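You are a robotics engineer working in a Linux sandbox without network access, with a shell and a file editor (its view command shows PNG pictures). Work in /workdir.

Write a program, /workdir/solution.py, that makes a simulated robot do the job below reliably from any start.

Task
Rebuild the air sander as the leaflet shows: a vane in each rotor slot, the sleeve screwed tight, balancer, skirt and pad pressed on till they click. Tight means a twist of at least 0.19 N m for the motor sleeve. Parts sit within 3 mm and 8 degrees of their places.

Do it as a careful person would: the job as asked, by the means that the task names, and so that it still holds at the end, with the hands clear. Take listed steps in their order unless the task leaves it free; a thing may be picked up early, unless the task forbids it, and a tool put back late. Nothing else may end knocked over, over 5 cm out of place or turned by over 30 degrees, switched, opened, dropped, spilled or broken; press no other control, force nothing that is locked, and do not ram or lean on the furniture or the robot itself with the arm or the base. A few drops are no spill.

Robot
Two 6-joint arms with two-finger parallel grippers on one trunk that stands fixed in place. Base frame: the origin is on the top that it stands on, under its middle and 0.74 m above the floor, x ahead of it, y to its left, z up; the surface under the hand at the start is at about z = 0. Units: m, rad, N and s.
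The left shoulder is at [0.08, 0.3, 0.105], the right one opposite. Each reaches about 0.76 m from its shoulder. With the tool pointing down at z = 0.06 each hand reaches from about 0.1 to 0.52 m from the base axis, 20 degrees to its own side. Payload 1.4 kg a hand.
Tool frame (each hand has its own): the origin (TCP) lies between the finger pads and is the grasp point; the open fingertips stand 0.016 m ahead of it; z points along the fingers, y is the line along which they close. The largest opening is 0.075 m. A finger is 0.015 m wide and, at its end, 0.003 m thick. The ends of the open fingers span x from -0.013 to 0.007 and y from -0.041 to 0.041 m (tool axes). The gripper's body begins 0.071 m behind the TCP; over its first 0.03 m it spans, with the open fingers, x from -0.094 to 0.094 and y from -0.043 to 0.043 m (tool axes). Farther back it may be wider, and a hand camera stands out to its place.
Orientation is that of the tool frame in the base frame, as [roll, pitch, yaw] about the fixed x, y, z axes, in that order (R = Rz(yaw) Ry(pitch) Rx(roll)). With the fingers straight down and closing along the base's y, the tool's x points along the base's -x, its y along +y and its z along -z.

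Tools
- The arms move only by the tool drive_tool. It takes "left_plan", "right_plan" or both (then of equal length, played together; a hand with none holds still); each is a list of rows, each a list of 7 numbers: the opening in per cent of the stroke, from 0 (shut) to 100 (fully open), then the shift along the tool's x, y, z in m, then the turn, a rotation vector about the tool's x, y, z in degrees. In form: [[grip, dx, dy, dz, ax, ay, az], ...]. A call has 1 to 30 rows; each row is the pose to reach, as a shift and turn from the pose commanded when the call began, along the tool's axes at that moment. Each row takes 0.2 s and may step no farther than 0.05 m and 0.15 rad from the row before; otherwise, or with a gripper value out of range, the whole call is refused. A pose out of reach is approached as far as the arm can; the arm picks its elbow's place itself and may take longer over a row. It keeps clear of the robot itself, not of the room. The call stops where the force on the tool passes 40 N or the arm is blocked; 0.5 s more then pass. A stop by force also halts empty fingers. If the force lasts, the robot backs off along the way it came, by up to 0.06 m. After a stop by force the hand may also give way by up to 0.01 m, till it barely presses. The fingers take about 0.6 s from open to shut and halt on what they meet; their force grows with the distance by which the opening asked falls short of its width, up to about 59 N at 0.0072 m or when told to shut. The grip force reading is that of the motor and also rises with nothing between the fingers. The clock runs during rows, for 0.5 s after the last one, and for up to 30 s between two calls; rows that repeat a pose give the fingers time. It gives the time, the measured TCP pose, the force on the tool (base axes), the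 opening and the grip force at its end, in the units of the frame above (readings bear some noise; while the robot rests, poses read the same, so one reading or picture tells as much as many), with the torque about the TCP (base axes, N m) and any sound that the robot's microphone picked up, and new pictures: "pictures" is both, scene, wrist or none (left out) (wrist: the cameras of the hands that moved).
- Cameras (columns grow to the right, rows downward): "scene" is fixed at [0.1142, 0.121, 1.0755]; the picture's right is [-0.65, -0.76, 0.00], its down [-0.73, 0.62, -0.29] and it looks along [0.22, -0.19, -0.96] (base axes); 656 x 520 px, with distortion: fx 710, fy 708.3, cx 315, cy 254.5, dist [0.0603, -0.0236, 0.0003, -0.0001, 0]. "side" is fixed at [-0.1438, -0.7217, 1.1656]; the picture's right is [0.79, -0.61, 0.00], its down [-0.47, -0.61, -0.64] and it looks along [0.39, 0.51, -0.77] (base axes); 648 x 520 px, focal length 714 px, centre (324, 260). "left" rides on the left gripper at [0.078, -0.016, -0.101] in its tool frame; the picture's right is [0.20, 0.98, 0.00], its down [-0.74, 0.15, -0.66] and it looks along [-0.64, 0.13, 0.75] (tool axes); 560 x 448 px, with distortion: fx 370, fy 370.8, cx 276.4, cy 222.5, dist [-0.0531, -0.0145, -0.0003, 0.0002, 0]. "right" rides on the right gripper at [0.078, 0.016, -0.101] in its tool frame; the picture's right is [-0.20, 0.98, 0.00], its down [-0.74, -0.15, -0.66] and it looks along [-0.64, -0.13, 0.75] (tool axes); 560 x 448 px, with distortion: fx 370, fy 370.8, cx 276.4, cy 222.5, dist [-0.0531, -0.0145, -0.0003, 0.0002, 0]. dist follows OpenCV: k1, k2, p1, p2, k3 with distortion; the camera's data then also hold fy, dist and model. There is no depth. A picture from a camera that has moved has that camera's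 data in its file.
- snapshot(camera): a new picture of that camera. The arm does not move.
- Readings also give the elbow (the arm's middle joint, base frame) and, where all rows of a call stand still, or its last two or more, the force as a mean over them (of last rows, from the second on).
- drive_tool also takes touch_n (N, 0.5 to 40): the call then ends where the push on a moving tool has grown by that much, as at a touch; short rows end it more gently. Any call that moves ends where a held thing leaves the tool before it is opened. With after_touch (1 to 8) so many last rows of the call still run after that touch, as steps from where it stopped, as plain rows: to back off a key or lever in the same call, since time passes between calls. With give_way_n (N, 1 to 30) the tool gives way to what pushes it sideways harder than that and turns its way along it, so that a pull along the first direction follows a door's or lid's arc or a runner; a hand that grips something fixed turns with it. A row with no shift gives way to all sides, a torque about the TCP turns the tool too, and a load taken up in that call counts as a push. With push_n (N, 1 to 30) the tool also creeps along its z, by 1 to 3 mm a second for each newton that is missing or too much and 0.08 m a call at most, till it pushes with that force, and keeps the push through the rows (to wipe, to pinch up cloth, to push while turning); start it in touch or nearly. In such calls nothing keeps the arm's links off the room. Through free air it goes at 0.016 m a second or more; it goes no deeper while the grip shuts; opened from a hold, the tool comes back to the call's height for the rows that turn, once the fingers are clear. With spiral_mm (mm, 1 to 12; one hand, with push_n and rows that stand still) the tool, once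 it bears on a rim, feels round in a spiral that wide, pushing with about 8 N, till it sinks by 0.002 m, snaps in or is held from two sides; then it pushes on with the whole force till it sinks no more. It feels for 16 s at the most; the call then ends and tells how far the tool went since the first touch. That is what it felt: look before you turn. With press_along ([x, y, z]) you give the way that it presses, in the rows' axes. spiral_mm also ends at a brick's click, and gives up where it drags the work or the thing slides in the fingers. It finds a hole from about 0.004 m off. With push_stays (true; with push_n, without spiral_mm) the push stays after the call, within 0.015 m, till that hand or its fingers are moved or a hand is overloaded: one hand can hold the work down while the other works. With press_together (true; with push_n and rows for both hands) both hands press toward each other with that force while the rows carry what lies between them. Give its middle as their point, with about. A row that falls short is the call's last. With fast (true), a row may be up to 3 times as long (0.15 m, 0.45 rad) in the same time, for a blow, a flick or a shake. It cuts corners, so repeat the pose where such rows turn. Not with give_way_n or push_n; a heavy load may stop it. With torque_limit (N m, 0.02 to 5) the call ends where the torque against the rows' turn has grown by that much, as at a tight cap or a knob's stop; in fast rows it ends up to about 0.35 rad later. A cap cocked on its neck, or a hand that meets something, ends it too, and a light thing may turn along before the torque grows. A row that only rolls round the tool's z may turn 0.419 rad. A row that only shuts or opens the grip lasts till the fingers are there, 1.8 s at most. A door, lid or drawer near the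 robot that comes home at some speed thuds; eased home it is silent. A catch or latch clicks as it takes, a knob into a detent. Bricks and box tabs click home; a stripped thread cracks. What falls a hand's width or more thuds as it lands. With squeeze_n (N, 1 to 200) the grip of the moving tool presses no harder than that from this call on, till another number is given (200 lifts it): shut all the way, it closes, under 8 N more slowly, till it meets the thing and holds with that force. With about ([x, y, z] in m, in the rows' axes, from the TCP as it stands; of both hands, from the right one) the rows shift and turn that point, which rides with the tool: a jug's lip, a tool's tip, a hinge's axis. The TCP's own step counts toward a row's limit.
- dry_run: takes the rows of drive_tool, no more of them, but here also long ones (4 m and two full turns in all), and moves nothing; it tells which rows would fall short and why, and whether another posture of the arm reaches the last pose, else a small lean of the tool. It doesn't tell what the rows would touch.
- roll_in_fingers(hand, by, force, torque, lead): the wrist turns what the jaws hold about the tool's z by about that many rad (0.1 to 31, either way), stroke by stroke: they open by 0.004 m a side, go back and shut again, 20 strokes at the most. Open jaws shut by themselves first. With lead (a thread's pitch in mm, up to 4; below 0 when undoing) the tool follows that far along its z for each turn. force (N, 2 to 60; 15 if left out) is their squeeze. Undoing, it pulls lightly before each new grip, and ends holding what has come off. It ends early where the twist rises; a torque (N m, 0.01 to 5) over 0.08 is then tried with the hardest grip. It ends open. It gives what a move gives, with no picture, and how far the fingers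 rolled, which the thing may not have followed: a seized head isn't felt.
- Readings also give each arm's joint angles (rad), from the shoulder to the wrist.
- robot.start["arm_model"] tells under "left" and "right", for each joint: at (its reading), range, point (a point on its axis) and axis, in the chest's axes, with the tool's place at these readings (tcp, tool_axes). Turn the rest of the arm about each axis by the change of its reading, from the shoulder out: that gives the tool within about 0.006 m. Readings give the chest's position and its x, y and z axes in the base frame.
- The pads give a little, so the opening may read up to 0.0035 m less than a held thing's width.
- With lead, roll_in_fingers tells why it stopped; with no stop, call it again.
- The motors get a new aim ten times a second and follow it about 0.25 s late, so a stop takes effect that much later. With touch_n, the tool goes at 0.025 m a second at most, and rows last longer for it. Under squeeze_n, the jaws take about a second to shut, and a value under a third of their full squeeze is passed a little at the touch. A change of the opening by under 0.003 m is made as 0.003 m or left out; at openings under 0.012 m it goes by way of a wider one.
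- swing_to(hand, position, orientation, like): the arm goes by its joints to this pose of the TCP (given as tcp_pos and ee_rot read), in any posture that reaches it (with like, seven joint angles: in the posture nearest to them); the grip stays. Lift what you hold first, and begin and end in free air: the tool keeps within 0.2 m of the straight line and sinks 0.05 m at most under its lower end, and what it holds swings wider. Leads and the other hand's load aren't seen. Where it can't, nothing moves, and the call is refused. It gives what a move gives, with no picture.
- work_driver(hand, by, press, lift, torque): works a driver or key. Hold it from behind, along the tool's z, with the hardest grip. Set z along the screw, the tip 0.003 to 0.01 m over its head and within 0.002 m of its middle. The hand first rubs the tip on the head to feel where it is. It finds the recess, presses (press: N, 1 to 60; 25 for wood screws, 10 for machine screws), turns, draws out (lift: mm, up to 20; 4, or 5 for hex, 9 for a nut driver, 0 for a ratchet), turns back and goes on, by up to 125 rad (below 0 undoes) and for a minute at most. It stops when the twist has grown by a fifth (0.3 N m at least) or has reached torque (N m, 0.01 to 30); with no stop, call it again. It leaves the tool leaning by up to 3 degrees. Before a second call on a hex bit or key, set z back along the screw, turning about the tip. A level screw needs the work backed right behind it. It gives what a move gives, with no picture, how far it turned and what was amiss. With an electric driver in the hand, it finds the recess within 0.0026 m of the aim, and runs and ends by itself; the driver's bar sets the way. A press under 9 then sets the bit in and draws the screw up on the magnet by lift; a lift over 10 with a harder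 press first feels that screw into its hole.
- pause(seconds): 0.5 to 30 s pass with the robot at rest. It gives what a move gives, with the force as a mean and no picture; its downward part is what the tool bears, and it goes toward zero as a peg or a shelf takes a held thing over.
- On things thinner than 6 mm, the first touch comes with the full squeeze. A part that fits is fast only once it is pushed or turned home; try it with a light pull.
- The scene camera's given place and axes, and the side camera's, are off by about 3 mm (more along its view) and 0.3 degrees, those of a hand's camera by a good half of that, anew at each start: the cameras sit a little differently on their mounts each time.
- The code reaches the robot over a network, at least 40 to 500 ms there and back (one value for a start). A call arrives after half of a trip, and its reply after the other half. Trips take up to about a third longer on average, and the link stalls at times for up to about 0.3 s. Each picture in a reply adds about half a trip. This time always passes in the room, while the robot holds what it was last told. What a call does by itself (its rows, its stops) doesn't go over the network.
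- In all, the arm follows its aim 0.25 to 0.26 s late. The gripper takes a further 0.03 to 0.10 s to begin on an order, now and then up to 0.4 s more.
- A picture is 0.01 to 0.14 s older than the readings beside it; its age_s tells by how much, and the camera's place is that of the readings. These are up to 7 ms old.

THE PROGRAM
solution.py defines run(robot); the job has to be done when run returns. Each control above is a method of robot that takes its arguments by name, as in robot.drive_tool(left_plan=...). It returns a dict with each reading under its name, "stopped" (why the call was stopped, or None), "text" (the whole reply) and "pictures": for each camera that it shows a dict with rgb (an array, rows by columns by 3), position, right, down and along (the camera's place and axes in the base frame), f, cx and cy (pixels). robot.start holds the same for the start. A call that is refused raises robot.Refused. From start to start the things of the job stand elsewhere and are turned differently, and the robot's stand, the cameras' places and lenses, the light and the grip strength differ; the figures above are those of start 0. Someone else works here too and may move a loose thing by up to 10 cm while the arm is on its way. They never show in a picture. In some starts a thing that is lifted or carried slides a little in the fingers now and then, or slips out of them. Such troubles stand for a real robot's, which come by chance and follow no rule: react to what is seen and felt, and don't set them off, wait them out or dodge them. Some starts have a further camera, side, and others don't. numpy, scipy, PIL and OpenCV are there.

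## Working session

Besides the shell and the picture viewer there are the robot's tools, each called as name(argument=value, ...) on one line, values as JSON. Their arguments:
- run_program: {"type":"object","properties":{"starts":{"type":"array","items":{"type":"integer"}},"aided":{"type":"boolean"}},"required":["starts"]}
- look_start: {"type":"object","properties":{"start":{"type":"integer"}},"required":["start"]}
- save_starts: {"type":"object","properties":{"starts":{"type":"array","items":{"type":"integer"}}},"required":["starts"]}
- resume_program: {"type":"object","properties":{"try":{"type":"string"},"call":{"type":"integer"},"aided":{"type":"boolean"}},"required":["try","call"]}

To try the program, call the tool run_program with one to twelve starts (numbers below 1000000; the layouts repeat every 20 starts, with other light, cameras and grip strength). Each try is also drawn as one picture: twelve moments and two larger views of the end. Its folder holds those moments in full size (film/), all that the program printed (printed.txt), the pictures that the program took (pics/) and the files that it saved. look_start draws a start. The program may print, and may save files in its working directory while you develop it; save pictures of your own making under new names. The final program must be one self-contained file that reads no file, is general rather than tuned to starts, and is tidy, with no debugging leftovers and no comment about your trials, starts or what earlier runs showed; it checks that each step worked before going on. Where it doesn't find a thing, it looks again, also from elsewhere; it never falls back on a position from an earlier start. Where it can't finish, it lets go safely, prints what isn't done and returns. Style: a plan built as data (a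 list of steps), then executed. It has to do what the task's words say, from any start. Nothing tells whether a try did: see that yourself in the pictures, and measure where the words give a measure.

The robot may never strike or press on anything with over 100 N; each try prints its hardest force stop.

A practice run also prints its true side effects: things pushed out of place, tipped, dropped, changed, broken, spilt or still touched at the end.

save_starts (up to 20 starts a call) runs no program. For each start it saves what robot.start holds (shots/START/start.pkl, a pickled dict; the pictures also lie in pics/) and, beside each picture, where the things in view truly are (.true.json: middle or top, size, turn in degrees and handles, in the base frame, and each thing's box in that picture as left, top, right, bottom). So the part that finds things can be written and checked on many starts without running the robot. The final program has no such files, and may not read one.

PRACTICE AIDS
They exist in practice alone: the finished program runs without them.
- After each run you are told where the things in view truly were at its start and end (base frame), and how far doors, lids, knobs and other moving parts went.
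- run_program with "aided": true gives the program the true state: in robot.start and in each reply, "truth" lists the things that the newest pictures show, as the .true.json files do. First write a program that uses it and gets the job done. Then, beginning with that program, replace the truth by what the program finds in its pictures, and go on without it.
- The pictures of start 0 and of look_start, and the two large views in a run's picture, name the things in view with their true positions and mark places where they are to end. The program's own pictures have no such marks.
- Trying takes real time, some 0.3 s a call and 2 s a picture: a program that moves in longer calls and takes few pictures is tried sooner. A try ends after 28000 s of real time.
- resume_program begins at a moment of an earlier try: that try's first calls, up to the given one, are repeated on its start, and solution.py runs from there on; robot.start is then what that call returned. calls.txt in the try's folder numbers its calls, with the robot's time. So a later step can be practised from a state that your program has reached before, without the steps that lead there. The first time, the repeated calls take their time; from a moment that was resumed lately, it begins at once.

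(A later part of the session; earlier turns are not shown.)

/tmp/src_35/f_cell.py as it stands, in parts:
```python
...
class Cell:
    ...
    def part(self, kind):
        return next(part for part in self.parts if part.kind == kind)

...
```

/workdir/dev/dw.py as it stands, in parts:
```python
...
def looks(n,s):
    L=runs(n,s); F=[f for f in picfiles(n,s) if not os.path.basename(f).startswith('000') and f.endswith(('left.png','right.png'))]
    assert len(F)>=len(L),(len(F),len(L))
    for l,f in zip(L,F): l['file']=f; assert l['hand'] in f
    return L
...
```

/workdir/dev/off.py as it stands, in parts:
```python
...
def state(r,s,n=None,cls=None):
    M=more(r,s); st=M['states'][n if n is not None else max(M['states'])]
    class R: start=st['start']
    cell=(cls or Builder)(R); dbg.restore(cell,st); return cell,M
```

```bash
cd /workdir; cat src/h_hand.py; cat dev/off.py dev/t194.py dev/t_s.py; cat dev/det.py | head -40
```

```text
# ---------------------------------------------------------------- picking and placing

# A part's width in the jaws, the height of the fingertips over its foot and how far ahead of its axis they take it (mm),
# the usual lean of the tool (degrees) and the part's weight (N).
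Grip = namedtuple("Grip", "width floor ahead lean weight")
GRIPS = {"rear plate": Grip(39.6, 7.6, 0, 22, 1.6), "rotor": Grip(10, 32, 0, 22, 0.9), "cylinder": Grip(39.8, 5, 0, 22, 0.55),
         "vane": Grip(3, 9, -4.6, 33, 0), "front plate": Grip(39.8, 1.8, 0, 22, 0.35), "sleeve": Grip(55, 26, 0, 30, 0.8),
         "balancer": Grip(10, 13, 0, 14, 0.3), "skirt": Grip(57, 2.5, 0, 14, 0.1), "pad": Grip(50.3, 9, 0, 14, 0.2)}
ROTOR_BODY = Grip(28, 11.8, 0, 90, 0.9)
FALLEN_VANE = [Grip(width, floor, ahead * side, lean * side, 0) for side in (1, -1) for width, floor, ahead, lean in (
    (3, 9, -4.6, 35), (3, 9, -6.5, 49), (3, 9, -6.5, 54), (3, 9, -6.5, 60), (3, 2, -3, 90),
    (10, 9, -3, 25), (10, 4.5, -10.4, 47), (10, 4.5, -10.4, 51), (10, 4.5, -10.3, 55), (10, 0, -9, 70), (10, 2, -6.6, 90))]
PAD_DEPTH, BACK_OFF = 6.3 * MM, 0.04

Move = namedtuple("Move", "arm grip grasp goal spare cost")


def grasp(grip, azimuth, lean):
    """The tool's pose in a part's frame."""
    R = tool_axes(azimuth, lean)
    drop = PAD_DEPTH * np.cos(lean) + JAW_FRONT * abs(np.sin(lean))
    centre = toward(azimuth) * grip.ahead * MM + UP * (grip.floor * MM + drop) + [PIN * (grip is GRIPS["balancer"]), 0, 0]
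    return pose(R, centre - R[:, 2] * (TIP - PAD_DEPTH))


def overturned(part, T):
    """Whether a part has to be set upright before it can be fitted."""
    return tilt(T) > LYING and part.kind not in ("rotor", "vane")


def across(part, T):
    """Grips across the width of a part that lies on its side or head, and the upright frame in which they are given."""
    heading = np.arctan2(T[1, 2], T[0, 2])
    frame = pose(rot([0, 0, heading]), T[:3, 3])
    points = apply(inv(frame) @ T, part.cloud)
    y = points[:, 1]
    x = (points[y < y.min() + MM, 0].mean() + points[y > y.max() - MM, 0].mean()) / 2 + 0.003 * np.sin(tilt(T))
    grips = [Grip(np.ptp(y) / MM, floor, 0, 30, GRIPS[part.kind].weight) for floor in (3, 4.5)]
    return grips, inv(T) @ frame @ shift(x, (y.min() + y.max()) / 2, points[:, 2].min())


def opening(grip, spare):
    return min(grip.width * MM + spare, STROKE)


def strain(arm, poses):
    """How awkward each of a stack of tool poses is for the arm; infinite if it is out of reach."""
    flat = poses.reshape(-1, 4, 4)
    _, first, back = np.unique(flat.reshape(-1, 16).round(4) + 0.0, axis=0, return_index=True, return_inverse=True)
    q, margin = arm.posture(flat[first])
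    cost = 0.3 * q[:, 5] ** 2 + (q[:, 4] - np.pi / 2) ** 2 + 5 * np.maximum(0.25 - margin, 0)
    reach = np.linalg.norm(flat[first, :2, 3] - arm.foot[:2], axis=1)
    cost += 3 * reach + 25 * np.maximum(reach - 0.5, 0)
    return np.where((margin > 0.05) & (flat[first, 2, 2] < -0.45), cost, np.inf)[back].reshape(poses.shape[:-2])


class Handler(Finder):
    """Picks parts up and puts them down."""

    def fits(self, part, T, G, gap, apart, near=0.3 * MM):
        """Whether the open hand has room round a part, and on its way there. The leaflet gets the widest berth."""
        solids = jaws(round(gap / MM)) + PALM + WRIST
        fixed = [(STATION, np.eye(4))] + self.room + [(p.solids, p.T) for p in self.parts if p.seated and p is not part]
        loose = self.things(part, *[p for p in self.parts if p.seated])
        return all(clearance(solids, T @ G @ shift(z=-back), bodies, margin) >= margin for back in (0, BACK_OFF / 2, BACK_OFF)
                   for bodies, margin in ((fixed, near), (loose, apart), (self.room[1:], 3 * apart)))

    def plan(self, part, T, goals, above):
        """The best move of a part from a pose to one of the goals, which it has to reach from so far above; or None."""
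        grip, frame = GRIPS[part.kind], np.eye(4)
        if overturned(part, T):
            grips, frame = across(part, T)
            choices = list(itertools.product(grips, (0, np.pi), range(-48, 49, 6)))
        elif part.kind == "vane" and tilt(T) > TILTED:
            choices = [(grip, side + np.pi / 2 * (grip.width > 3), grip.lean) for grip in FALLEN_VANE for side in (0, np.pi)]
        elif part.kind == "vane":
            choices = list(itertools.product([grip], (0, np.pi), (grip.lean, grip.lean + 4)))
        elif tilt(T) > LYING:
            azimuths = np.arctan2(T[2, 1], T[2, 0]) + np.array([0, np.pi])
            choices = list(itertools.product([grip], azimuths, (48, 54, 60, 70, 80, 90)))
            choices += itertools.product([ROTOR_BODY] if part.kind == "rotor" else [], azimuths, (-100, -90, -80, 80, 90, 100))
        else:
            leans = grip.lean + np.array([0, 8, 16, -8, -16] + [24, 32] * int(tilt(T) > TILTED))
            choices = list(itertools.product([grip], SPINS, leans))
        grasps = frame @ np.array([grasp(grip, azimuth, lean * DEG) for grip, azimuth, lean in choices])
        moves = []
        for arm in self.arms:
            cost = np.maximum(strain(arm, T @ grasps), strain(arm, T @ grasps @ shift(z=-BACK_OFF)))
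            cost += [abs(abs(lean) - abs(grip.lean)) * 0.03 for grip, _, lean in choices]
            cost += sum(np.abs(T @ grasps - tool).max((1, 2)) < 0.2 for tool in part.shunned) * 0.8
            some = np.flatnonzero(np.isfinite(cost))
            if len(some):
                there = np.array(goals)[None] @ grasps[some, None]
                cost = cost[some, None] + strain(arm, there) + strain(arm, shift(z=above) @ there)
                moves += [(cost[i, k], arm, some[i], k) for i, k in np.argwhere(np.isfinite(cost))]
        moves.sort(key=lambda move: move[0])
        for spare, apart in ((0.018, 4 * MM), (0.008, 1 * MM)):
            can_pick = functools.cache(lambda i: self.fits(part, T, grasps[i], opening(choices[i][0], spare), apart))
            for cost, arm, i, k in moves:
                grip = choices[i][0]
                if can_pick(i) and self.fits(part, goals[k], grasps[i], opening(grip, 0.009), 2 * MM):
                    return Move(arm, grip, grasps[i], goals[k], spare, cost + (spare < 0.01))
        return None

    def refresh(self, part, views, shifts, turns):
        """Corrects a resting part's pose from pictures."""
        others = self.obstacles(part) + self.carried()
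        fit = part.find(views, part.T, spread_of(shifts, turns), others)
        if fit.quality < (0.33 if part.seated else FAINT) or fit.count < 15:
            raise Lost(part, "where it was")
        part.T = fit.T

    def measure(self, arm, views, loose=False):
        """Corrects how the load sits in the jaws, unless too little of it shows."""
        part, tool = arm.load, arm.pose()
        spin = spread_of(0, [0, 0, 0.05 * (part.kind == "balancer" and len(views) > 1)], (tool @ arm.hold)[:3, :3])

        def within(shifts, turns):
            prior = spread_of(np.array(shifts) * MM, turns, tool[:3, :3]) + spin
            return part.find(views, tool @ arm.hold, prior, self.obstacles() + self.carried(part))

        fit = None if loose else within([0.7, 0.5, 0.7], [0.008, 0.015, 0.008])
        if loose or fit.quality < 0.48:
            slid = within([2.5, 0.7, 2.5], [0.012, 0.07, 0.012])
            fit = slid if loose or (slid.quality > fit.quality + 0.08 and slid.count > 0.8 * fit.count) else fit
        if fit.count >= 12:
            if fit.quality < FAINT:
                raise Lost(part, "to be seen in the jaws")
            arm.hold = inv(tool) @ fit.T

    def approach(self, part, move):
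        """Brings the open jaws in front of a part. Tells whether the part still is as the move was planned for."""
        arm, expected, part.tried = move.arm, part.T, part.T @ move.grasp
        self.set_jaws(arm, opening(move.grip, move.spare))
        self.travel(arm, arm.posture(part.T @ move.grasp @ shift(z=-BACK_OFF))[0])
        self.sight(part, self.look(arm))
        change = twist_to(part.T, expected, part.middle(expected))
        return np.linalg.norm(change[:3]) < 7 * MM and np.linalg.norm(change[3:]) < 0.17

    def take(self, part, move):
        """Shuts the jaws on a resting part."""
        arm, G, slim = move.arm, move.grasp, part.kind == "vane"
        arm.slide(shift(z=2 * MM) @ part.T @ G)
        spread = spread_of(np.array([1.0, 1.0, 0.9]) * MM, 0.03)
        for attempt in range(4):
            self.refresh(part, [self.look(arm)], (1.1 if slim else 1.5) * MM, 0.012)
            if not arm.settle(part.T @ G, apply(part.T @ G, [0, 0, TIP]), spread * (1 + attempt)):
                break
        if slim and move.grip.width > 3:
            arm.dip(part.middle(), 4 * MM)
        arm.hold = inv(arm.pose()) @ part.T
        arm.hold[1, 3] = inv(G)[1, 3]
        arm.grip = move.grip
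        arm.set_opening(0.0, 6)
        arm.set_opening(0.0, 200)
        dbg.say("shut", part.kind, arm.gap * 1e3, dbg.last[arm.hand + "_grip_force"])  #D
        if not self.grips(arm):
            arm.set_opening(opening(move.grip, move.spare))
            raise Lost(part, "between the jaws")
        arm.load = part

    def grips(self, arm):
        """Whether the jaws' gap suits the grip."""
        return -5 * MM < arm.gap - arm.grip.width * MM < 2 * MM

    def lift(self, arm):
        """Lifts the load a little, or all the way where it sits on the sander, and sees how it is held."""
        arm.weight = arm.grip.weight
        arm.slide(shift(z=max(0.02, self.way_out(arm))) @ arm.pose())
        self.measure(arm, [self.look(arm)], loose=True)
        dbg.say("hold", arm.hold[:3, 3] * 1e3, "gap", arm.gap * 1e3)  #D

    def height(self, arm, goal):
        """How far the load is over the goal."""
        return (arm.pose() @ arm.hold)[2, 3] - goal[2, 3]

    def sink(self, arm, goal):
        """Lowers the load toward the goal with a few newtons at most."""
        for depth in (min(self.height(arm, goal) + 2 * MM, 0.012), 0.01):
            arm.dip((arm.pose() @ arm.hold)[:3, 3], depth)
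            if not 1.3 * MM < self.height(arm, goal) < 0.012:
                return

    def release(self, arm, spare=0.009):
        """Lets the load go and draws the hand back."""
        part = arm.load
        part.T = arm.pose() @ arm.hold
        arm.weight = 0.0
        arm.set_opening(opening(arm.grip, spare))
        arm.load = None
        arm.slide(shift(z=0.008) @ arm.pose() @ shift(z=-0.025))

    def best_goal(self, arm, goals, above):
        """The goal that is easiest to reach with the load as it is held, or None."""
        tools = np.array(goals) @ inv(arm.hold)
        cost = strain(arm, tools) + strain(arm, shift(z=above) @ tools)
        for k in np.argsort(cost):
            if np.isfinite(cost[k]) and self.fits(arm.load, goals[k], inv(arm.hold), opening(arm.grip, 0.004), MM, -MM):
                return goals[k]
        return None

    def free_rests(self, part, T, slant=None):
        """For each free place on the board, the nearest to T first, the poses in which the part may be laid there."""
        slant = np.pi / 2 * (tilt(T) > LYING) if slant is None else slant
        centred = pose(slanted(T, slant)[:3, :3]) @ shift(z=-part.height / 2)
        level = BOARD_TOP - apply(centred, part.cloud)[:, 2].min()
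        ball = [box(-1, 1, -1, 1, -1, 1, use=unseen)]
        bodies = [(STATION[1:], np.eye(4))] + self.room[1:] + self.things(part)
        wanted = np.hypot(part.radius, part.height / 2) + 0.018
        places = [np.array([x, y, 0.025]) for x in np.arange(-0.11, 0.13, 0.03) for y in np.arange(-0.32, 0.32, 0.03)]
        for place in sorted(places, key=lambda place: np.linalg.norm(place - T[:3, 3])):
            if clearance(ball, shift(*place), bodies, wanted) >= wanted:
                yield [shift(*place[:2], level) @ turn(z=angle) @ centred for angle in SPINS[::2]]

    def lay_down(self, arm, goal):
        """Lays the load on the board."""
        self.travel(arm, arm.posture(shift(z=0.015) @ goal @ inv(arm.hold))[0])
        self.measure(arm, [self.look(arm)])
        arm.slide(shift(z=0.004) @ goal @ inv(arm.hold), 0.006)
        self.sink(arm, shift(z=-MM) @ goal)
        self.release(arm, 0.018)

    def put_aside(self, arm):
        for goals in self.free_rests(arm.load, arm.pose() @ arm.hold):
            goal = self.best_goal(arm, goals, 0.02)
            if goal is not None:
                return self.lay_down(arm, goal)
        raise Failed(f"there is no place to put the {arm.load.kind}")

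    def stopover(self, part, goals, above):
        """A move to a place on the board from which the part can go on to one of the goals."""
        moves = []
        for options in itertools.islice(self.free_rests(part, part.T), 0, 60, 3):
            onward = [(self.plan(part, T, goals, above), T) for T in options[::1 if part.period > 0.1 else 12]]
            for second, T in sorted((entry for entry in onward if entry[0]), key=lambda entry: entry[0].cost)[:3]:
                first = self.plan(part, part.T, [T] if part.period > 0.1 else options, 0.02)
                moves += [first._replace(cost=first.cost + 2 * second.cost)] if first else []
            if len(moves) > 8:
                break
        if not moves:
            raise Lost(part, "within reach")
        return min(moves, key=lambda move: move.cost)

    def righting(self, part):
        """A move that tips an overturned part onto its foot, or onto its side, or at least takes it to a handier place."""
        handy = pose(part.T[:3, :3], [-0.05, np.copysign(0.26, part.T[1, 3]), 0])
        for slant in (0.0, 0.3, 0.6, np.pi / 2, tilt(part.T)):
            if 0 <= tilt(part.T) - slant < 1.5:
                for options in itertools.islice(self.free_rests(part, handy, slant), 0, 30, 5):
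                    move = self.plan(part, part.T, shift(z=2 * MM) @ options, 0.02)
                    if move:
                        return move
        raise Lost(part, "lying so that it can be set upright")

    def fetch(self, part, goals, above):
        """Picks a part up in such a way that it can go to one of the goals."""
        for _ in range(7):
            fallen = overturned(part, part.T)
            direct = None if fallen else self.plan(part, part.T, goals, above)
            move = self.righting(part) if fallen else direct or self.stopover(part, goals, above)
            dbg.say("plan", part.kind, move.arm.hand, "direct" if direct else "stopover", "lean %.0f" % (np.arccos(-move.grasp[2, 2]) / DEG), move.cost, move.spare, move.arm.posture(part.T @ move.grasp)[0], move.arm.posture(move.goal @ move.grasp)[0])  #D
            if self.approach(part, move):
                self.take(part, move)
                self.lift(move.arm)
                if direct:
                    return
                self.lay_down(move.arm, move.goal)
                if fallen:
                    self.sight(part, self.look(move.arm))
        raise Failed(f"the {part.kind} could not be picked up")


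from dw import *
import re
for f in sorted(glob.glob('/workdir/src/[e-z]_*.py')): exec(compile(open(f).read(),f,'exec'))
exec(open('/workdir/dev/dbg.py').read())
dbg.say=lambda *a: print(*[np.round(x,2) if isinstance(x,(np.ndarray,float)) else x for x in a]); dbg.show=lambda *a,**k: None
def more(r,s): return pickle.load(open(glob.glob(f'/workdir/runs/{r:03d}_start{s}*')[0]+'/more.pkl','rb'))
def state(r,s,n=None,cls=None):
    M=more(r,s); st=M['states'][n if n is not None else max(M['states'])]
    class R: start=st['start']
    cell=(cls or Builder)(R); dbg.restore(cell,st); return cell,M
from det import *
cell,M=state(39,194,331); l,r=cell.arms
print(l.q,r.q,cell.apart(l,l.q),cell.apart(r,r.q),l.pose()[:3,3],r.pose()[:3,3])
for a in (l,r):
    for b in (0.15,0.8):
        q=cell.parking(a,b); print(a.hand,b,cell.way(a,q) is not None,cell.way(a,q,alone=True) is not None,round(cell.apart(a,q),3),
           np.round([cell.apart(a,x) for x in np.linspace(a.q,q,9)],3))
    print('up',np.round([cell.apart(a,cell.raised(a,a.q,a.pose()[2,3]+d)) for d in (.02,.04,.08,.12)],3))
    print('swing',np.round([cell.apart(a,a.q+np.eye(6)[0]*a.side*d) for d in (.05,.1,.2,.4)],3))
    for d in (.03,.06,.1):
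        try:
            away=unit((a.pose()[:3,3]-cell.other(a).pose()[:3,3])*[1,1,0])
            p=a.line(shift(*away*d)@a.pose()); print('away',d,round(cell.apart(a,p[-1]),3),round(cell.room_for(a,p[-1],cell.obstacles(),.05),3))
        except Failed as e: print(e)
from det import *
def replay(r,s,n0,kind,calls):
    cell,M=state(r,s,n0); L=looks(r,s); part=cell.part(kind); dbg.fitted=lambda *a: None
    kinds=[p.kind for p in cell.parts]
    for l in L:
        if l['n'] in calls:
            for p,e in zip(cell.parts,l['parts']): p.T=e[1]
            if part.T is None: part.last=keep
            keep=part.T if part.T is not None else keep
            v=view(l)
            try: cell.sight(part,v); print(l['n'],'->',np.round(part.T[:3,3]*1e3),round(tilt(part.T)/DEG))
            except Lost as e: print(l['n'],e)
    return cell


# planning close to the leaflet
cell,M=state(38,184,114); dbg.say=lambda *a:None
for kind,i in (('cylinder',2),('front plate',8),('sleeve',9),('skirt',12),('pad',13)):
    part=cell.part(kind); st=PLAN[i]; out=[]
    for x,y in ((.175-part.radius,-.15),(.175-part.radius,0),(.16-part.radius,-.1),(.175-part.radius,.09)):
        part.T=shift(x,y,.012); goals=[shift(0,0,st.level*MM)@turn(z=a) for a in SPINS]
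        for p in cell.parts:
            if p is not part and not p.seated and p.kind!='vane': p.T=None
        m=cell.plan(part,part.T,goals,(st.clear+10)*MM)
        out.append(m and (m.arm.hand[0],round(m.cost,1),m.spare,round(1e3*clearance(jaws(round(opening(m.grip,m.spare)/MM))+PALM+WRIST,part.T@m.grasp,cell.room[1:],.05))))
    print(kind,out)
from off import *
import json
def truthT(L):
    T={}
    for l in L:
        for k,v in l['truth'].items(): T[k]=v if len(v)>=len(T.get(k,[])) else T[k]
    b=T['sander work board'][0]['centre']; o=np.array([b[0]-.005,b[1]+.005,0])
    return {k:[(np.array(t['centre'])-o,t['tilt'],t['yaw']) for t in T.get(n,[])] for k,n in TRUE.items()}
def getviews(r,s):
    L=looks(r,s); V=[]
    for l in L:
        v=view(l); v.screens+=[(jaws(75,2.)+PALM+WRIST,l['other'][0])]; v.n=l['n']; v.hand=l['hand']
        f=locate([v],STATION,np.eye(4),spread_of(.006,.015),v.eye,tries=3); D=inv(f.T); v.T=D@v.T; v.screens[0]=(v.screens[0][0],D@v.screens[0][1]); V.append(v)
    return V,truthT(L)
def fast(s):
    P,tr=pickle.load(open('/workdir/dev/c19.pkl','rb'))[s]; V=[]
    for l,(T,a,b) in zip(looks(19,s),P):
        v=view(l); v.T=T; v.screens=[(v.screens[0][0],a),(jaws(75,2.)+PALM+WRIST,b)]; v.n=l['n']; v.hand=l['hand']; V.append(v)
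    cell,M=state(19,s)
    return cell,V,tr
STARTS=(20,21,22,23,24,26,27,29,31,37,38,39)
```

```bash
cd /workdir/dev; export OMP_NUM_THREADS=1 OPENBLAS_NUM_THREADS=1; cat lg; ./lg 39 194 270 420 2>&1 | cut -c1-200 | grep -v "fit \|look " | tail -70; python3 t194.py
```

```text
#!/bin/bash
# lg run start first last [pattern to drop]
d=$(ls -d /workdir/runs/$(printf %03d $1)_start$2 /workdir/runs/$(printf %03d $1)_start$2_* 2>/dev/null | head -1)
awk -F'[][ ]' -v a=${3:-0} -v b=${4:-99999} '$2>=a && $2<=b' $d/log.txt | grep -v "None \['stops so far\|${5-look \|step \|fit }" | sed 's/  */ /g' | cut -c1-170
[278 392s] plan vane left direct lean 33 6.7 0.02 [ 0.19 0.33 1.79 0.86 0.98 -1.3 ] [ 0.72 0.4 1.33 1.3 0.97 -1.37]
[281 398s] sight vane 0.6 0 1
[293 410s] shut vane 1.9 53.0
[295 411s] hold [ 6.87 0.49 27.2 ] gap 1.9
[299 428s] === mark 299 vane above real 1657
[301 428s] align [ 1.54 -4.99 2.61 -11.65 -14.2 -18. ]
[304 430s] align [ 1.14 -0.1 -1.41 7.86 -1.83 5.39]
[307 433s] align [ 3.17 -1.85 1.99 -6. -3.24 12.45]
[310 435s] align [ 1.43 0.03 1.33 15.19 13.18 -23.79]
[313 437s] align [ 0.35 0.16 0.78 15.93 19.61 -30.42]
[316 440s] align [ 0.08 -0.49 0.98 8.97 17.7 -28.08]
[319 442s] align [ 0.04 -0.19 0.85 12.37 18.61 -29.26]
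[322 444s] align [ -0.02 -0.12 0.63 13.59 17.95 -30.26]
[324 448s] sunk -3.29 [-0.85 30.63 -5.18 2.84 -1.45 3.05]
[326 448s] seen [-0.09 0.12 -2.83 17.25 -4.25 29.67]
[330 451s] vane sits? 3 [(np.float64(0.34), np.float64(-0.7)), (np.float64(0.3), np.float64(-0.4)), (np.float64(0.25), np.float64(3.9))]
[330 451s] === mark 330 STEP 5 vane real 1748
[330 451s] plan vane left direct lean 33 6.71 0.02 [ 0.09 0.33 1.79 0.93 0.98 -1.43] [ 0.72 0.4 1.33 1.29 0.98 -1.37]
[331 453s] FAILED there is no free way for the right arm
[331 453s] === mark 331 failed real 1750
[333 456s] plan vane left direct lean 33 6.71 0.02 [ 0.09 0.33 1.79 0.93 0.98 -1.43] [ 0.72 0.4 1.33 1.29 0.98 -1.37]
[334 458s] FAILED there is no free way for the right arm
[334 458s] === mark 334 failed real 1758
[336 461s] plan vane left direct lean 33 7.51 0.02 [ 0.09 0.33 1.79 0.93 0.98 -1.43] [ 0.72 0.4 1.33 1.29 0.98 -1.37]
[337 462s] FAILED there is no free way for the right arm
[337 462s] === mark 337 failed real 1764
[339 466s] plan vane left direct lean 33 7.51 0.02 [ 0.09 0.33 1.79 0.93 0.98 -1.43] [ 0.72 0.4 1.33 1.29 0.98 -1.37]
[340 467s] FAILED there is no free way for the right arm
[340 467s] === mark 340 failed real 1771
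[342 470s] plan vane left direct lean 33 8.31 0.02 [ 0.09 0.33 1.79 0.93 0.98 -1.43] [ 0.72 0.4 1.33 1.29 0.98 -1.37]
[343 471s] FAILED there is no free way for the right arm
[343 471s] === mark 343 failed real 1777
[345 475s] plan vane left direct lean 33 8.31 0.02 [ 0.09 0.33 1.79 0.93 0.98 -1.43] [ 0.72 0.4 1.33 1.29 0.98 -1.37]
[346 476s] FAILED there is no free way for the right arm
[346 476s] === mark 346 failed real 1784
[346 476s] === mark 346 END real 1784
[346 476s] FAILED there is no free way for the right arm
[346 476s] === mark 346 failed real 1786
[348 481s] FAILED there is no free way for the right arm
[348 481s] === mark 348 failed real 1793
[1.13 0.43 1.17 1.47 2.17 1.55] [ 0.25 -0.65  2.23  1.05  0.98 -0.81] 0.002788554098948924 0.0027885540989483967 [-0.03 -0.01  0.16] [-0.09 -0.17  0.16]
left 0.15 False True 0.028 [0.   0.02 0.03 0.03 0.03 0.03 0.03 0.03 0.03]
left 0.8 False True 0.028 [0.   0.03 0.03 0.03 0.03 0.03 0.03 0.03 0.03]
up [-0.    0.   -0.01  0.01]
swing [-0.   -0.   -0.02 -0.03]
away 0.03 0.019 0.006
away 0.06 0.028 0.024
away 0.1 0.028 0.048
right 0.15 False True 0.028 [ 0.    0.01 -0.01  0.01  0.03  0.03  0.03  0.03  0.03]
right 0.8 True True 0.028 [0.   0.01 0.01 0.03 0.03 0.03 0.03 0.03 0.03]
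up [ 0.01 -0.    0.01  0.01]
swing [0.01 0.01 0.03 0.02]
away 0.03 0.019 0.05
away 0.06 0.028 0.05
the right arm cannot reach there
```

```bash
cd /workdir/dev; export OMP_NUM_THREADS=1 OPENBLAS_NUM_THREADS=1; ls ../runs/039_start184/ | head; grep -n "FAILED\|MARK\|sleeve" ../runs/039_start184/printed.txt | tail -40 | cut -c1-200; cat dbg.py
```

```text
calls.txt
film
film.png
log.pkl
log.txt
more.pkl
o_0033_0001.jpg
o_0033_0002.jpg
o_0033_0003.jpg
o_0033_0004.jpg
1:failure the sleeve is not to be found at 9
import pickle, time, os, base64
STD=('head pan','time','stops so far','left_tcp','left_ee','left_ft','left_torque','left_finger','left_grip','left_joint','left_elbow','right_tcp','right_ee','right_ft','right_torque','right_finger','right_grip','right_joint','right_elbow','chest','left_mean','right_mean','left joints allow','right joints allow')
ARMKEYS='aim lag slack base tip local mount offset play cov opening hold weight grip'.split()
class Dbg:
    def __init__(s): s.quiet=False; s.n=0; s.truth={}; s.t0=time.time(); s.log=[]; s.fits=[]; s.pic=0; s.sim=0; s.last=None; s.f=None; s.states={}; s.calls=[]; s.cands=[]; s.conf=[]
    def say(s,*a):
        if s.f is None: s.f=open('log.txt','w')
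        print(f'[{s.n} {s.sim:.0f}s]',*[np.round(x,2) if isinstance(x,(np.ndarray,float)) else x for x in a],file=s.f,flush=True)
    def called(s,cell,name,k,r):
        s.n+=1; s.sim=r.get('time',s.sim)
        if 'time' in r: s.last=r; s.calls.append((s.n,name,k,{a:b for a,b in r.items() if a not in('pictures','truth')}))
        if 'truth' in r and name=='snapshot':
            s.truth={}
            for t in r['truth']: s.truth.setdefault(t['name'],[]).append(t)
        extra=[l for l in r['text'].split('\n') if not l.startswith(STD)] if name!='snapshot' else []
        if extra or r.get('stopped'): s.say('  !',name,r.get('stopped'),extra)
    def looked(s,cell,a,view,fit,prior):
        view.n=s.n; view.hand=a.hand
        s.say(f'  look {a.hand} q={fit.quality:.2f} n={fit.count} d=',twist_to(fit.T,np.eye(4),np.zeros(3)+[0,0,.08])*1e3)
        s.log.append(dict(n=s.n,hand=a.hand,T=view.T,tool=a.pose(),gap=a.gap,q=a.q,quality=fit.quality,truth=s.truth,other=(cell.other(a).pose(),cell.other(a).gap),
            parts=[(p.kind,p.T,p.seated) for p in cell.parts],load=[(b.load.kind,b.pose()@b.hold) for b in cell.arms if b.load]))
    def moved(s,arm,wanted,went,free):
        if np.abs(wanted).max()<.08: s.say('      step',arm.hand[0],np.round(wanted*1e3).astype(int),np.round(went*1e3).astype(int))
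    def fitted(s,part,views,fit,T,others):
        s.say(f'    fit {part.kind} q={fit.quality:.2f} n={fit.count} at',fit.T[:3,3]*1e3,'up',fit.T[:2,2]/DEG,'yaw %.1f'%(yaw(fit.T)/DEG),'d',twist_to(fit.T,T,part.middle(T))*1e3)
        s.fits.append(dict(n=s.n,kind=part.kind,views=[getattr(v,'n',0) for v in views],T=fit.T,T0=T,quality=fit.quality))
        for v in views: s.show(v,[(part.solids,fit.T)]+list(others),f'{part.kind} {fit.quality:.2f}',part.middle(fit.T),{'vane':.025,'sleeve':.055}.get(part.kind,.042))
    def show(s,view,things,tag,centre=None,half=.045,size=340):
        centre=things[0][1][:3,3] if centre is None else centre
        u=view.project(centre); r=int(np.clip(half*view.f[0]/np.linalg.norm(centre-view.eye),20,220)); h,w=view.rgb.shape[:2]
        x0=int(np.clip(u[0]-r,0,w-2*r)); y0=int(np.clip(u[1]-r,0,h-2*r)); f=size/(2*r)
        im=cv2.resize(view.rgb[y0:y0+2*r,x0:x0+2*r],(size,size),interpolation=cv2.INTER_CUBIC)
        for i,(so,T) in enumerate(things):
            if i and np.linalg.norm(T[:2,3]-centre[:2])>.06: continue
            p,uv,n=view.outline(so,T,[t for j,t in enumerate(things) if j!=i])
            for u in uv:
                c=((u-[x0,y0]+.5)*f-.5)*16
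                cv2.circle(im,(int(c[0]),int(c[1])),12 if i==0 else 9,[(0,255,0),(255,0,255),(0,255,255)][min(i,2)],-1,cv2.LINE_AA,4)
        im=im[::-1,::-1,::-1].copy(); cv2.putText(im,f'{getattr(view,"n",0)} {getattr(view,"hand","s")[0]} {tag}',(3,14),0,.5,(255,255,255),1,cv2.LINE_AA)
        s.pic+=1; cv2.imwrite(f'o_{s.n:04d}_{s.pic:04d}.jpg',im,[1,90])
    def mark(s,cell,tag):
        s.states[s.n]=dict(tag=tag,n=s.n,arms=[dict({k:(tuple(a.grip) if k=='grip' and a.grip else copy.deepcopy(getattr(a,k))) for k in ARMKEYS},load=cell.parts.index(a.load) if a.load else None) for a in cell.arms],
            parts=[{k:copy.deepcopy(v) for k,v in vars(p).items() if k not in('solids','height','cloud','radius','period')} for p in cell.parts],S=getattr(s,'S',None),cell=dict(room=[T for _,T in cell.room[1:]],slots={k:cell.parts.index(v) for k,v in getattr(cell,'slots',{}).items()},step=getattr(s,'step',0)),start={k:v for k,v in {**cell.robot.start,**(s.last or {})}.items() if k not in('pictures','truth')})
        s.say('=== mark',s.n,tag,'real %.0f'%(time.time()-s.t0)); s.dump()
    def restore(s,cell,st):
        s.n=st['n']; s.S=st['S']; s.last=cell.robot.start
        for a,d in zip(cell.arms,st['arms']):
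            for k,v in d.items(): setattr(a,k,v)
            a.grip=Grip(*d['grip']) if d.get('grip') else None
            a.load=None if d['load'] is None else cell.parts[d['load']]
        for p,d in zip(cell.parts,st['parts']): vars(p).update(d)
        if 'cell' in st:
            cell.room[1:]=[(LEAFLET,T) for T in st['cell']['room']]; cell.slots={k:cell.parts[v] for k,v in st['cell']['slots'].items()}
    def dump(s):
        pickle.dump(s.log,open('log.pkl','wb')); pickle.dump(dict(states=s.states,fits=s.fits,calls=s.calls),open('more.pkl','wb'))
dbg=Dbg()
np.set_printoptions(precision=2,suppress=True,linewidth=200)
TRUE={'rear plate':'rear end plate','rotor':'rotor','cylinder':'motor cylinder','vane':'vane','front plate':'front end plate','sleeve':'motor sleeve','balancer':'balancer','skirt':'dust skirt','pad':'sanding pad'}
class Proxy:
    def __init__(s,robot,start): s._r=robot; s.start=start
    def __getattr__(s,k): return getattr(s._r,k)
def proxied(robot): return Proxy(robot,RESUME['start']) if RESUME else robot
```

```bash
cd /workdir/runs; for d in 039_start* 034_start*; do echo -n "$d: "; grep -h "plan vane\|sight rotor\|STEP . vane\|BLOCKED vane" $d/log.txt | awk '/STEP/{next} /sight rotor/{printf "S "; next} /BLOCKED/{printf "B "; next} {printf "%s%s ", substr($5,1,1), $9}'; echo; done; grep -h "FAILED\|mark" 039_start184/log.txt | tail -22 | cut -c1-150
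```

```text
039_start171: S l4.67 l5.72 S l5.31 l6.61 S l5.47 
039_start176: S S l4.56 l6.21 S l5.57 l5.63 S l4.38 
039_start180: S l4.52 l7.04 S l5.15 l5.42 S l4.87 
039_start184: S l4.54 l5.99 S l5.06 l5.86 S l4.63 
039_start187: S l4.85 l5.77 B S l5.33 l5.92 S l4.39 
039_start189: S S S l4.42 l5.92 S l5.46 l5.55 S l4.43 
039_start190: S l4.38 l6.05 S l5.12 l5.58 S l4.88 
039_start191: S l4.66 l5.76 S l5.34 l6.57 S l5.45 
039_start192: S l5.29 l5.6 S l5.04 l7.05 S l5.42 
039_start193: S l4.26 l5.58 S l5.13 l5.21 S l4.11 
039_start194: S l4.2 r6.59 l6.7 l6.71 l6.71 l7.51 l7.51 l8.31 l8.31 
039_start198: S S l4.13 l5.4 S l4.53 l5.25 S l4.3 
034_start127: S l4.85 l5.79 S l5.33 l5.92 S l4.39 
034_start135: S l4.66 l6.09 B B B B B S l5.16 l5.61 S l5.15 
034_start160: S l4.53 S l5.13 l5.27 S l4.78 l6.96 
034_start161: S l4.72 l5.93 S l5.51 l6.65 S l5.3 
034_start162: S l4.29 l5.87 S l5.3 B l5.42 S l4.13 
034_start163: S l4.16 l6.06 S l4.83 l5.01 S l4.5 
034_start164: S l4.51 l6.06 S l5.12 l5.79 S l4.61 
034_start165: S l4.59 l6.92 S l5.47 l6.19 S l5.1 
034_start166: S l4.31 l6.35 B S l5.34 l5.08 S l4.3 
034_start167: S l4.87 l5.74 S l5.26 l5.97 S l4.4 
034_start168: S l4.54 l6.33 S l5.39 l6.02 S l4.97 
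034_start169: S S S l4.66 l5.47 B S l5.21 l5.97 S l4.56 
[226 341s] === mark 226 STEP 5 vane real 1277
[253 394s] === mark 253 vane above real 1378
[286 422s] === mark 286 STEP 6 vane real 1477
[301 451s] === mark 301 vane above real 1525
[322 470s] === mark 322 STEP 7 vane real 1591
[358 538s] === mark 358 vane above real 1739
[376 554s] === mark 376 STEP 8 front plate real 1801
[395 597s] === mark 395 front plate above real 1889
[424 626s] === mark 424 STEP 9 sleeve real 1989
[439 650s] FAILED the right arm was stopped: stopped in row 15 (right hand): the held thing left the tool; the commanded pose is now the measured one
[439 650s] === mark 439 failed real 2027
[549 880s] FAILED the sleeve is not to be found
[549 880s] === mark 549 failed real 2444
[657 1118s] FAILED the sleeve is not to be found
[657 1118s] === mark 657 failed real 2915
[765 1365s] FAILED the sleeve is not to be found
[765 1365s] === mark 765 failed real 3445
[873 1617s] FAILED the sleeve is not to be found
[873 1617s] === mark 873 failed real 3897
[981 1862s] FAILED the sleeve is not to be found
[981 1862s] === mark 981 failed real 4285
[981 1862s] === mark 981 END real 4285
```

```bash
cd /workdir/dev; export OMP_NUM_THREADS=1 OPENBLAS_NUM_THREADS=1; ./lg 39 184 424 470 "step " | head -40; cat > t_a.py <<'E'
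from det import *
cell,M=state(39,184,549)
p=cell.part('sleeve'); print(p.last, p.losses)
L=looks(39,184)
print([(l['n'],l['hand']) for l in L if 436<l['n']<470])
for l in L:
    if l['n']>440 and 'motor sleeve' in l['truth']: print(l['n'],l['truth']['motor sleeve']); break
E
python3 t_a.py; sed -n '/^class Fit/,/^def locate/p' ../src/b_vis.py; sed -n '/^def locate/,$p' ../src/b_vis.py
```

```text
[424 626s] look left q=0.74 n=259 d= [-0.32 -0.31 -0.18 0.98 2.27 -1.63]
[424 626s] fit front plate q=0.75 n=208 at [ -0.88 -0.8 111.5 ] up [-0.45 -0.13] yaw 59.2 d [-0.15 0.12 0.5 2.3 -7.9 -0.01]
[424 626s] sits? front plate [0.11 0.13 0.5 ] 0.47 False
[424 626s] === mark 424 STEP 9 sleeve real 1989
[424 626s] sits? sleeve [ 79.93 172.51 64.07] 0.59 False
[424 626s] plan sleeve right direct lean 30 3.97 0.02 [ 0.39 0.29 1.81 0.57 1.52 -0.09] [0.83 0.37 1.43 0.84 1.61 0.07]
[427 633s] look right q=0.82 n=100 d= [-0.32 -0.18 -0.33 -1.83 0.58 0.57]
[427 633s] fit sleeve q=0.65 n=171 at [ 80.94 -171.33 11.55] up [-0.15 0.31] yaw -0.1 d [ 0.67 1.23 -0.38 -1.78 -12.28 0.46]
[427 633s] sight sleeve 0.63 0 3
[429 636s] look right q=0.82 n=69 d= [ 0.51 -0.4 0.16 -0.52 -2.41 -0.77]
[429 636s] fit sleeve q=0.65 n=201 at [ 80.54 -170.96 12.04] up [-0.31 0.11] yaw -0.1 d [-0.47 0.27 0.49 3.39 -2.68 0.02]
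[433 640s] look right q=0.84 n=68 d= [ 1.38 -0.99 0. -0.16 -2.82 -3.02]
[433 640s] fit sleeve q=0.67 n=200 at [ 80.32 -171.24 12.22] up [-0.35 0.05] yaw -0.1 d [-0.24 -0.31 0.18 1.03 -0.67 0.01]
[435 643s] shut sleeve 53.8 51.4
[437 644s] look right q=0.82 n=79 d= [ 1.07 -0.37 0.25 0.7 -0.86 -2.38]
[437 644s] fit sleeve q=0.69 n=170 at [ 82.55 -171.06 38.81] up [-0.86 -0.29] yaw -0.1 d [ 0.45 -0.91 0.04 1.04 1.05 0.04]
[437 644s] hold [17.91 -0.97 40.76] gap 53.8
[438 649s] ! drive_tool stopped in row 15 (right hand): the held thing left the tool; the commanded pose is now the measured one ['stopped in row 15 (right hand): the hel
[439 650s] FAILED the right arm was stopped: stopped in row 15 (right hand): the held thing left the tool; the commanded pose is now the measured one
[439 650s] === mark 439 failed real 2027
[444 660s] look left q=0.62 n=265 d= [-1.03 0.34 -0.96 1.89 2.56 -2.43]
[444 660s] fit sleeve q=0.19 n=204 at [ 3.13 3.32 151.45] up [0.76 1.32] yaw 15.2 d [ 7.48 3.93 3.95 -22.73 8.56 -0.24]
[444 660s] sight sleeve 0.17 0 1
[448 672s] look right q=0.66 n=495 d= [-0.36 -0.4 -0.39 0.68 1.59 -1.43]
[448 672s] fit sleeve q=0.19 n=204 at [ -3.27 -1.66 147. ] up [ 1.46 -3.46] yaw 15.1 d [ 1.41 -3.33 -0.55 60.64 20.88 -3.15]
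[448 672s] sight sleeve 0.16 0 1
[451 680s] look left q=0.54 n=417 d= [ 0.01 0.24 -0.75 0.92 2.36 1.22]
[453 683s] look left q=0.56 n=465 d= [-0.6 0.53 -0.72 3.04 1.77 -1.36]
[455 685s] look left q=0.63 n=552 d= [-0.21 0.19 -1.05 2.98 0.98 -1.06]
[457 688s] look left q=0.66 n=309 d= [-1.65 -0.3 -1.06 1.05 2.44 -1.75]
[459 691s] look left q=0.63 n=445 d= [-0.98 -1.06 -0.45 0.8 -0.69 -2.73]
[461 696s] look left q=0.73 n=146 d= [-0.48 0.27 -0.58 -1.31 3.42 1.58]
[463 698s] look left q=0.69 n=183 d= [-0.28 0.8 -0.92 -0.06 2.81 1.2 ]
[465 702s] look left q=0.70 n=240 d= [-0.41 0.75 -0.73 -0.18 4.03 3.81]
[468 707s] look right q=0.67 n=442 d= [ 0.46 -0.24 0.39 0.53 0.09 -1.26]
[470 710s] look right q=0.71 n=421 d= [-0.23 -0.38 -0.59 -1.23 2.59 0.27]
[[ 0.96 -0.26  0.   -0.  ]
 [ 0.26  0.96  0.    0.  ]
 [-0.    0.    1.    0.15]
 [ 0.    0.    0.    1.  ]] 1
[(437, 'right'), (444, 'left'), (448, 'right'), (451, 'left'), (453, 'left'), (455, 'left'), (457, 'left'), (459, 'left'), (461, 'left'), (463, 'left'), (465, 'left'), (468, 'right')]
444 [{'name': 'motor sleeve', 'centre': [0.36, 0.035, 0.103], 'size': [0.055, 0.055, 0.055], 'yaw': 69.0, 'tilt': 0, 'foot_top_z': [0.076, 0.131]}]
class Fit:
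    """A body's pose in some pictures, the share of its edges that bear it out, and its covariance about a point.

    Its variety falls from 1 to 0 as these edges all run one way, as when a rim seen edge-on matches some straight line."""

    def __init__(self, views, solids, T, prior, about, others=(), start=None, spreads=(2, 1.4, 1, 0.7)):
        info = np.linalg.inv(prior)
        self.T = T if start is None else start
        for spread in spreads:
            off = twist_to(self.T, T, about)
            H, b, directions, self.count = info.copy(), -info @ off, np.zeros((2, 2)), 0
            for view in views:
                p, uv, normal = view.outline(solids, self.T, others)
                if len(p):
                    offset, weight = view.match(uv, normal, spread)
                    J = np.einsum("ni,nij->nj", normal, view.slopes(p, uv, about))
                    w = weight / (1 + (offset / spread) ** 2) / (1.0 + 0.25 * spread ** 2)
                    H, b = H + J.T * w @ J, b + J.T @ (w * offset)
                    directions += normal.T * (weight * np.exp(-0.5 * (offset / 0.8) ** 2)) @ normal
                    self.count += len(p)
            self.T = moved(self.T, np.linalg.solve(H, b), about)
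        support = np.trace(directions)
        self.cov, self.quality = np.linalg.inv(H), support / max(self.count, 1)
        self.variety = min(np.linalg.eigvalsh(directions)[0] / max(0.12 * support, 1e-9), 1)
        self.score = support / (self.count + 5) - 0.003 * off @ info @ off


def locate(views, solids, T, prior, about, others=(), tries=3):
def locate(views, solids, T, prior, about, others=(), tries=3):
    """The best fit of a body that is thought to be at T, give or take the prior."""
    starts = search(views, solids, T, prior, about, others, tries) or [T]
    return max((Fit(views, solids, T, prior, about, others, start) for start in starts), key=lambda fit: fit.score)
```

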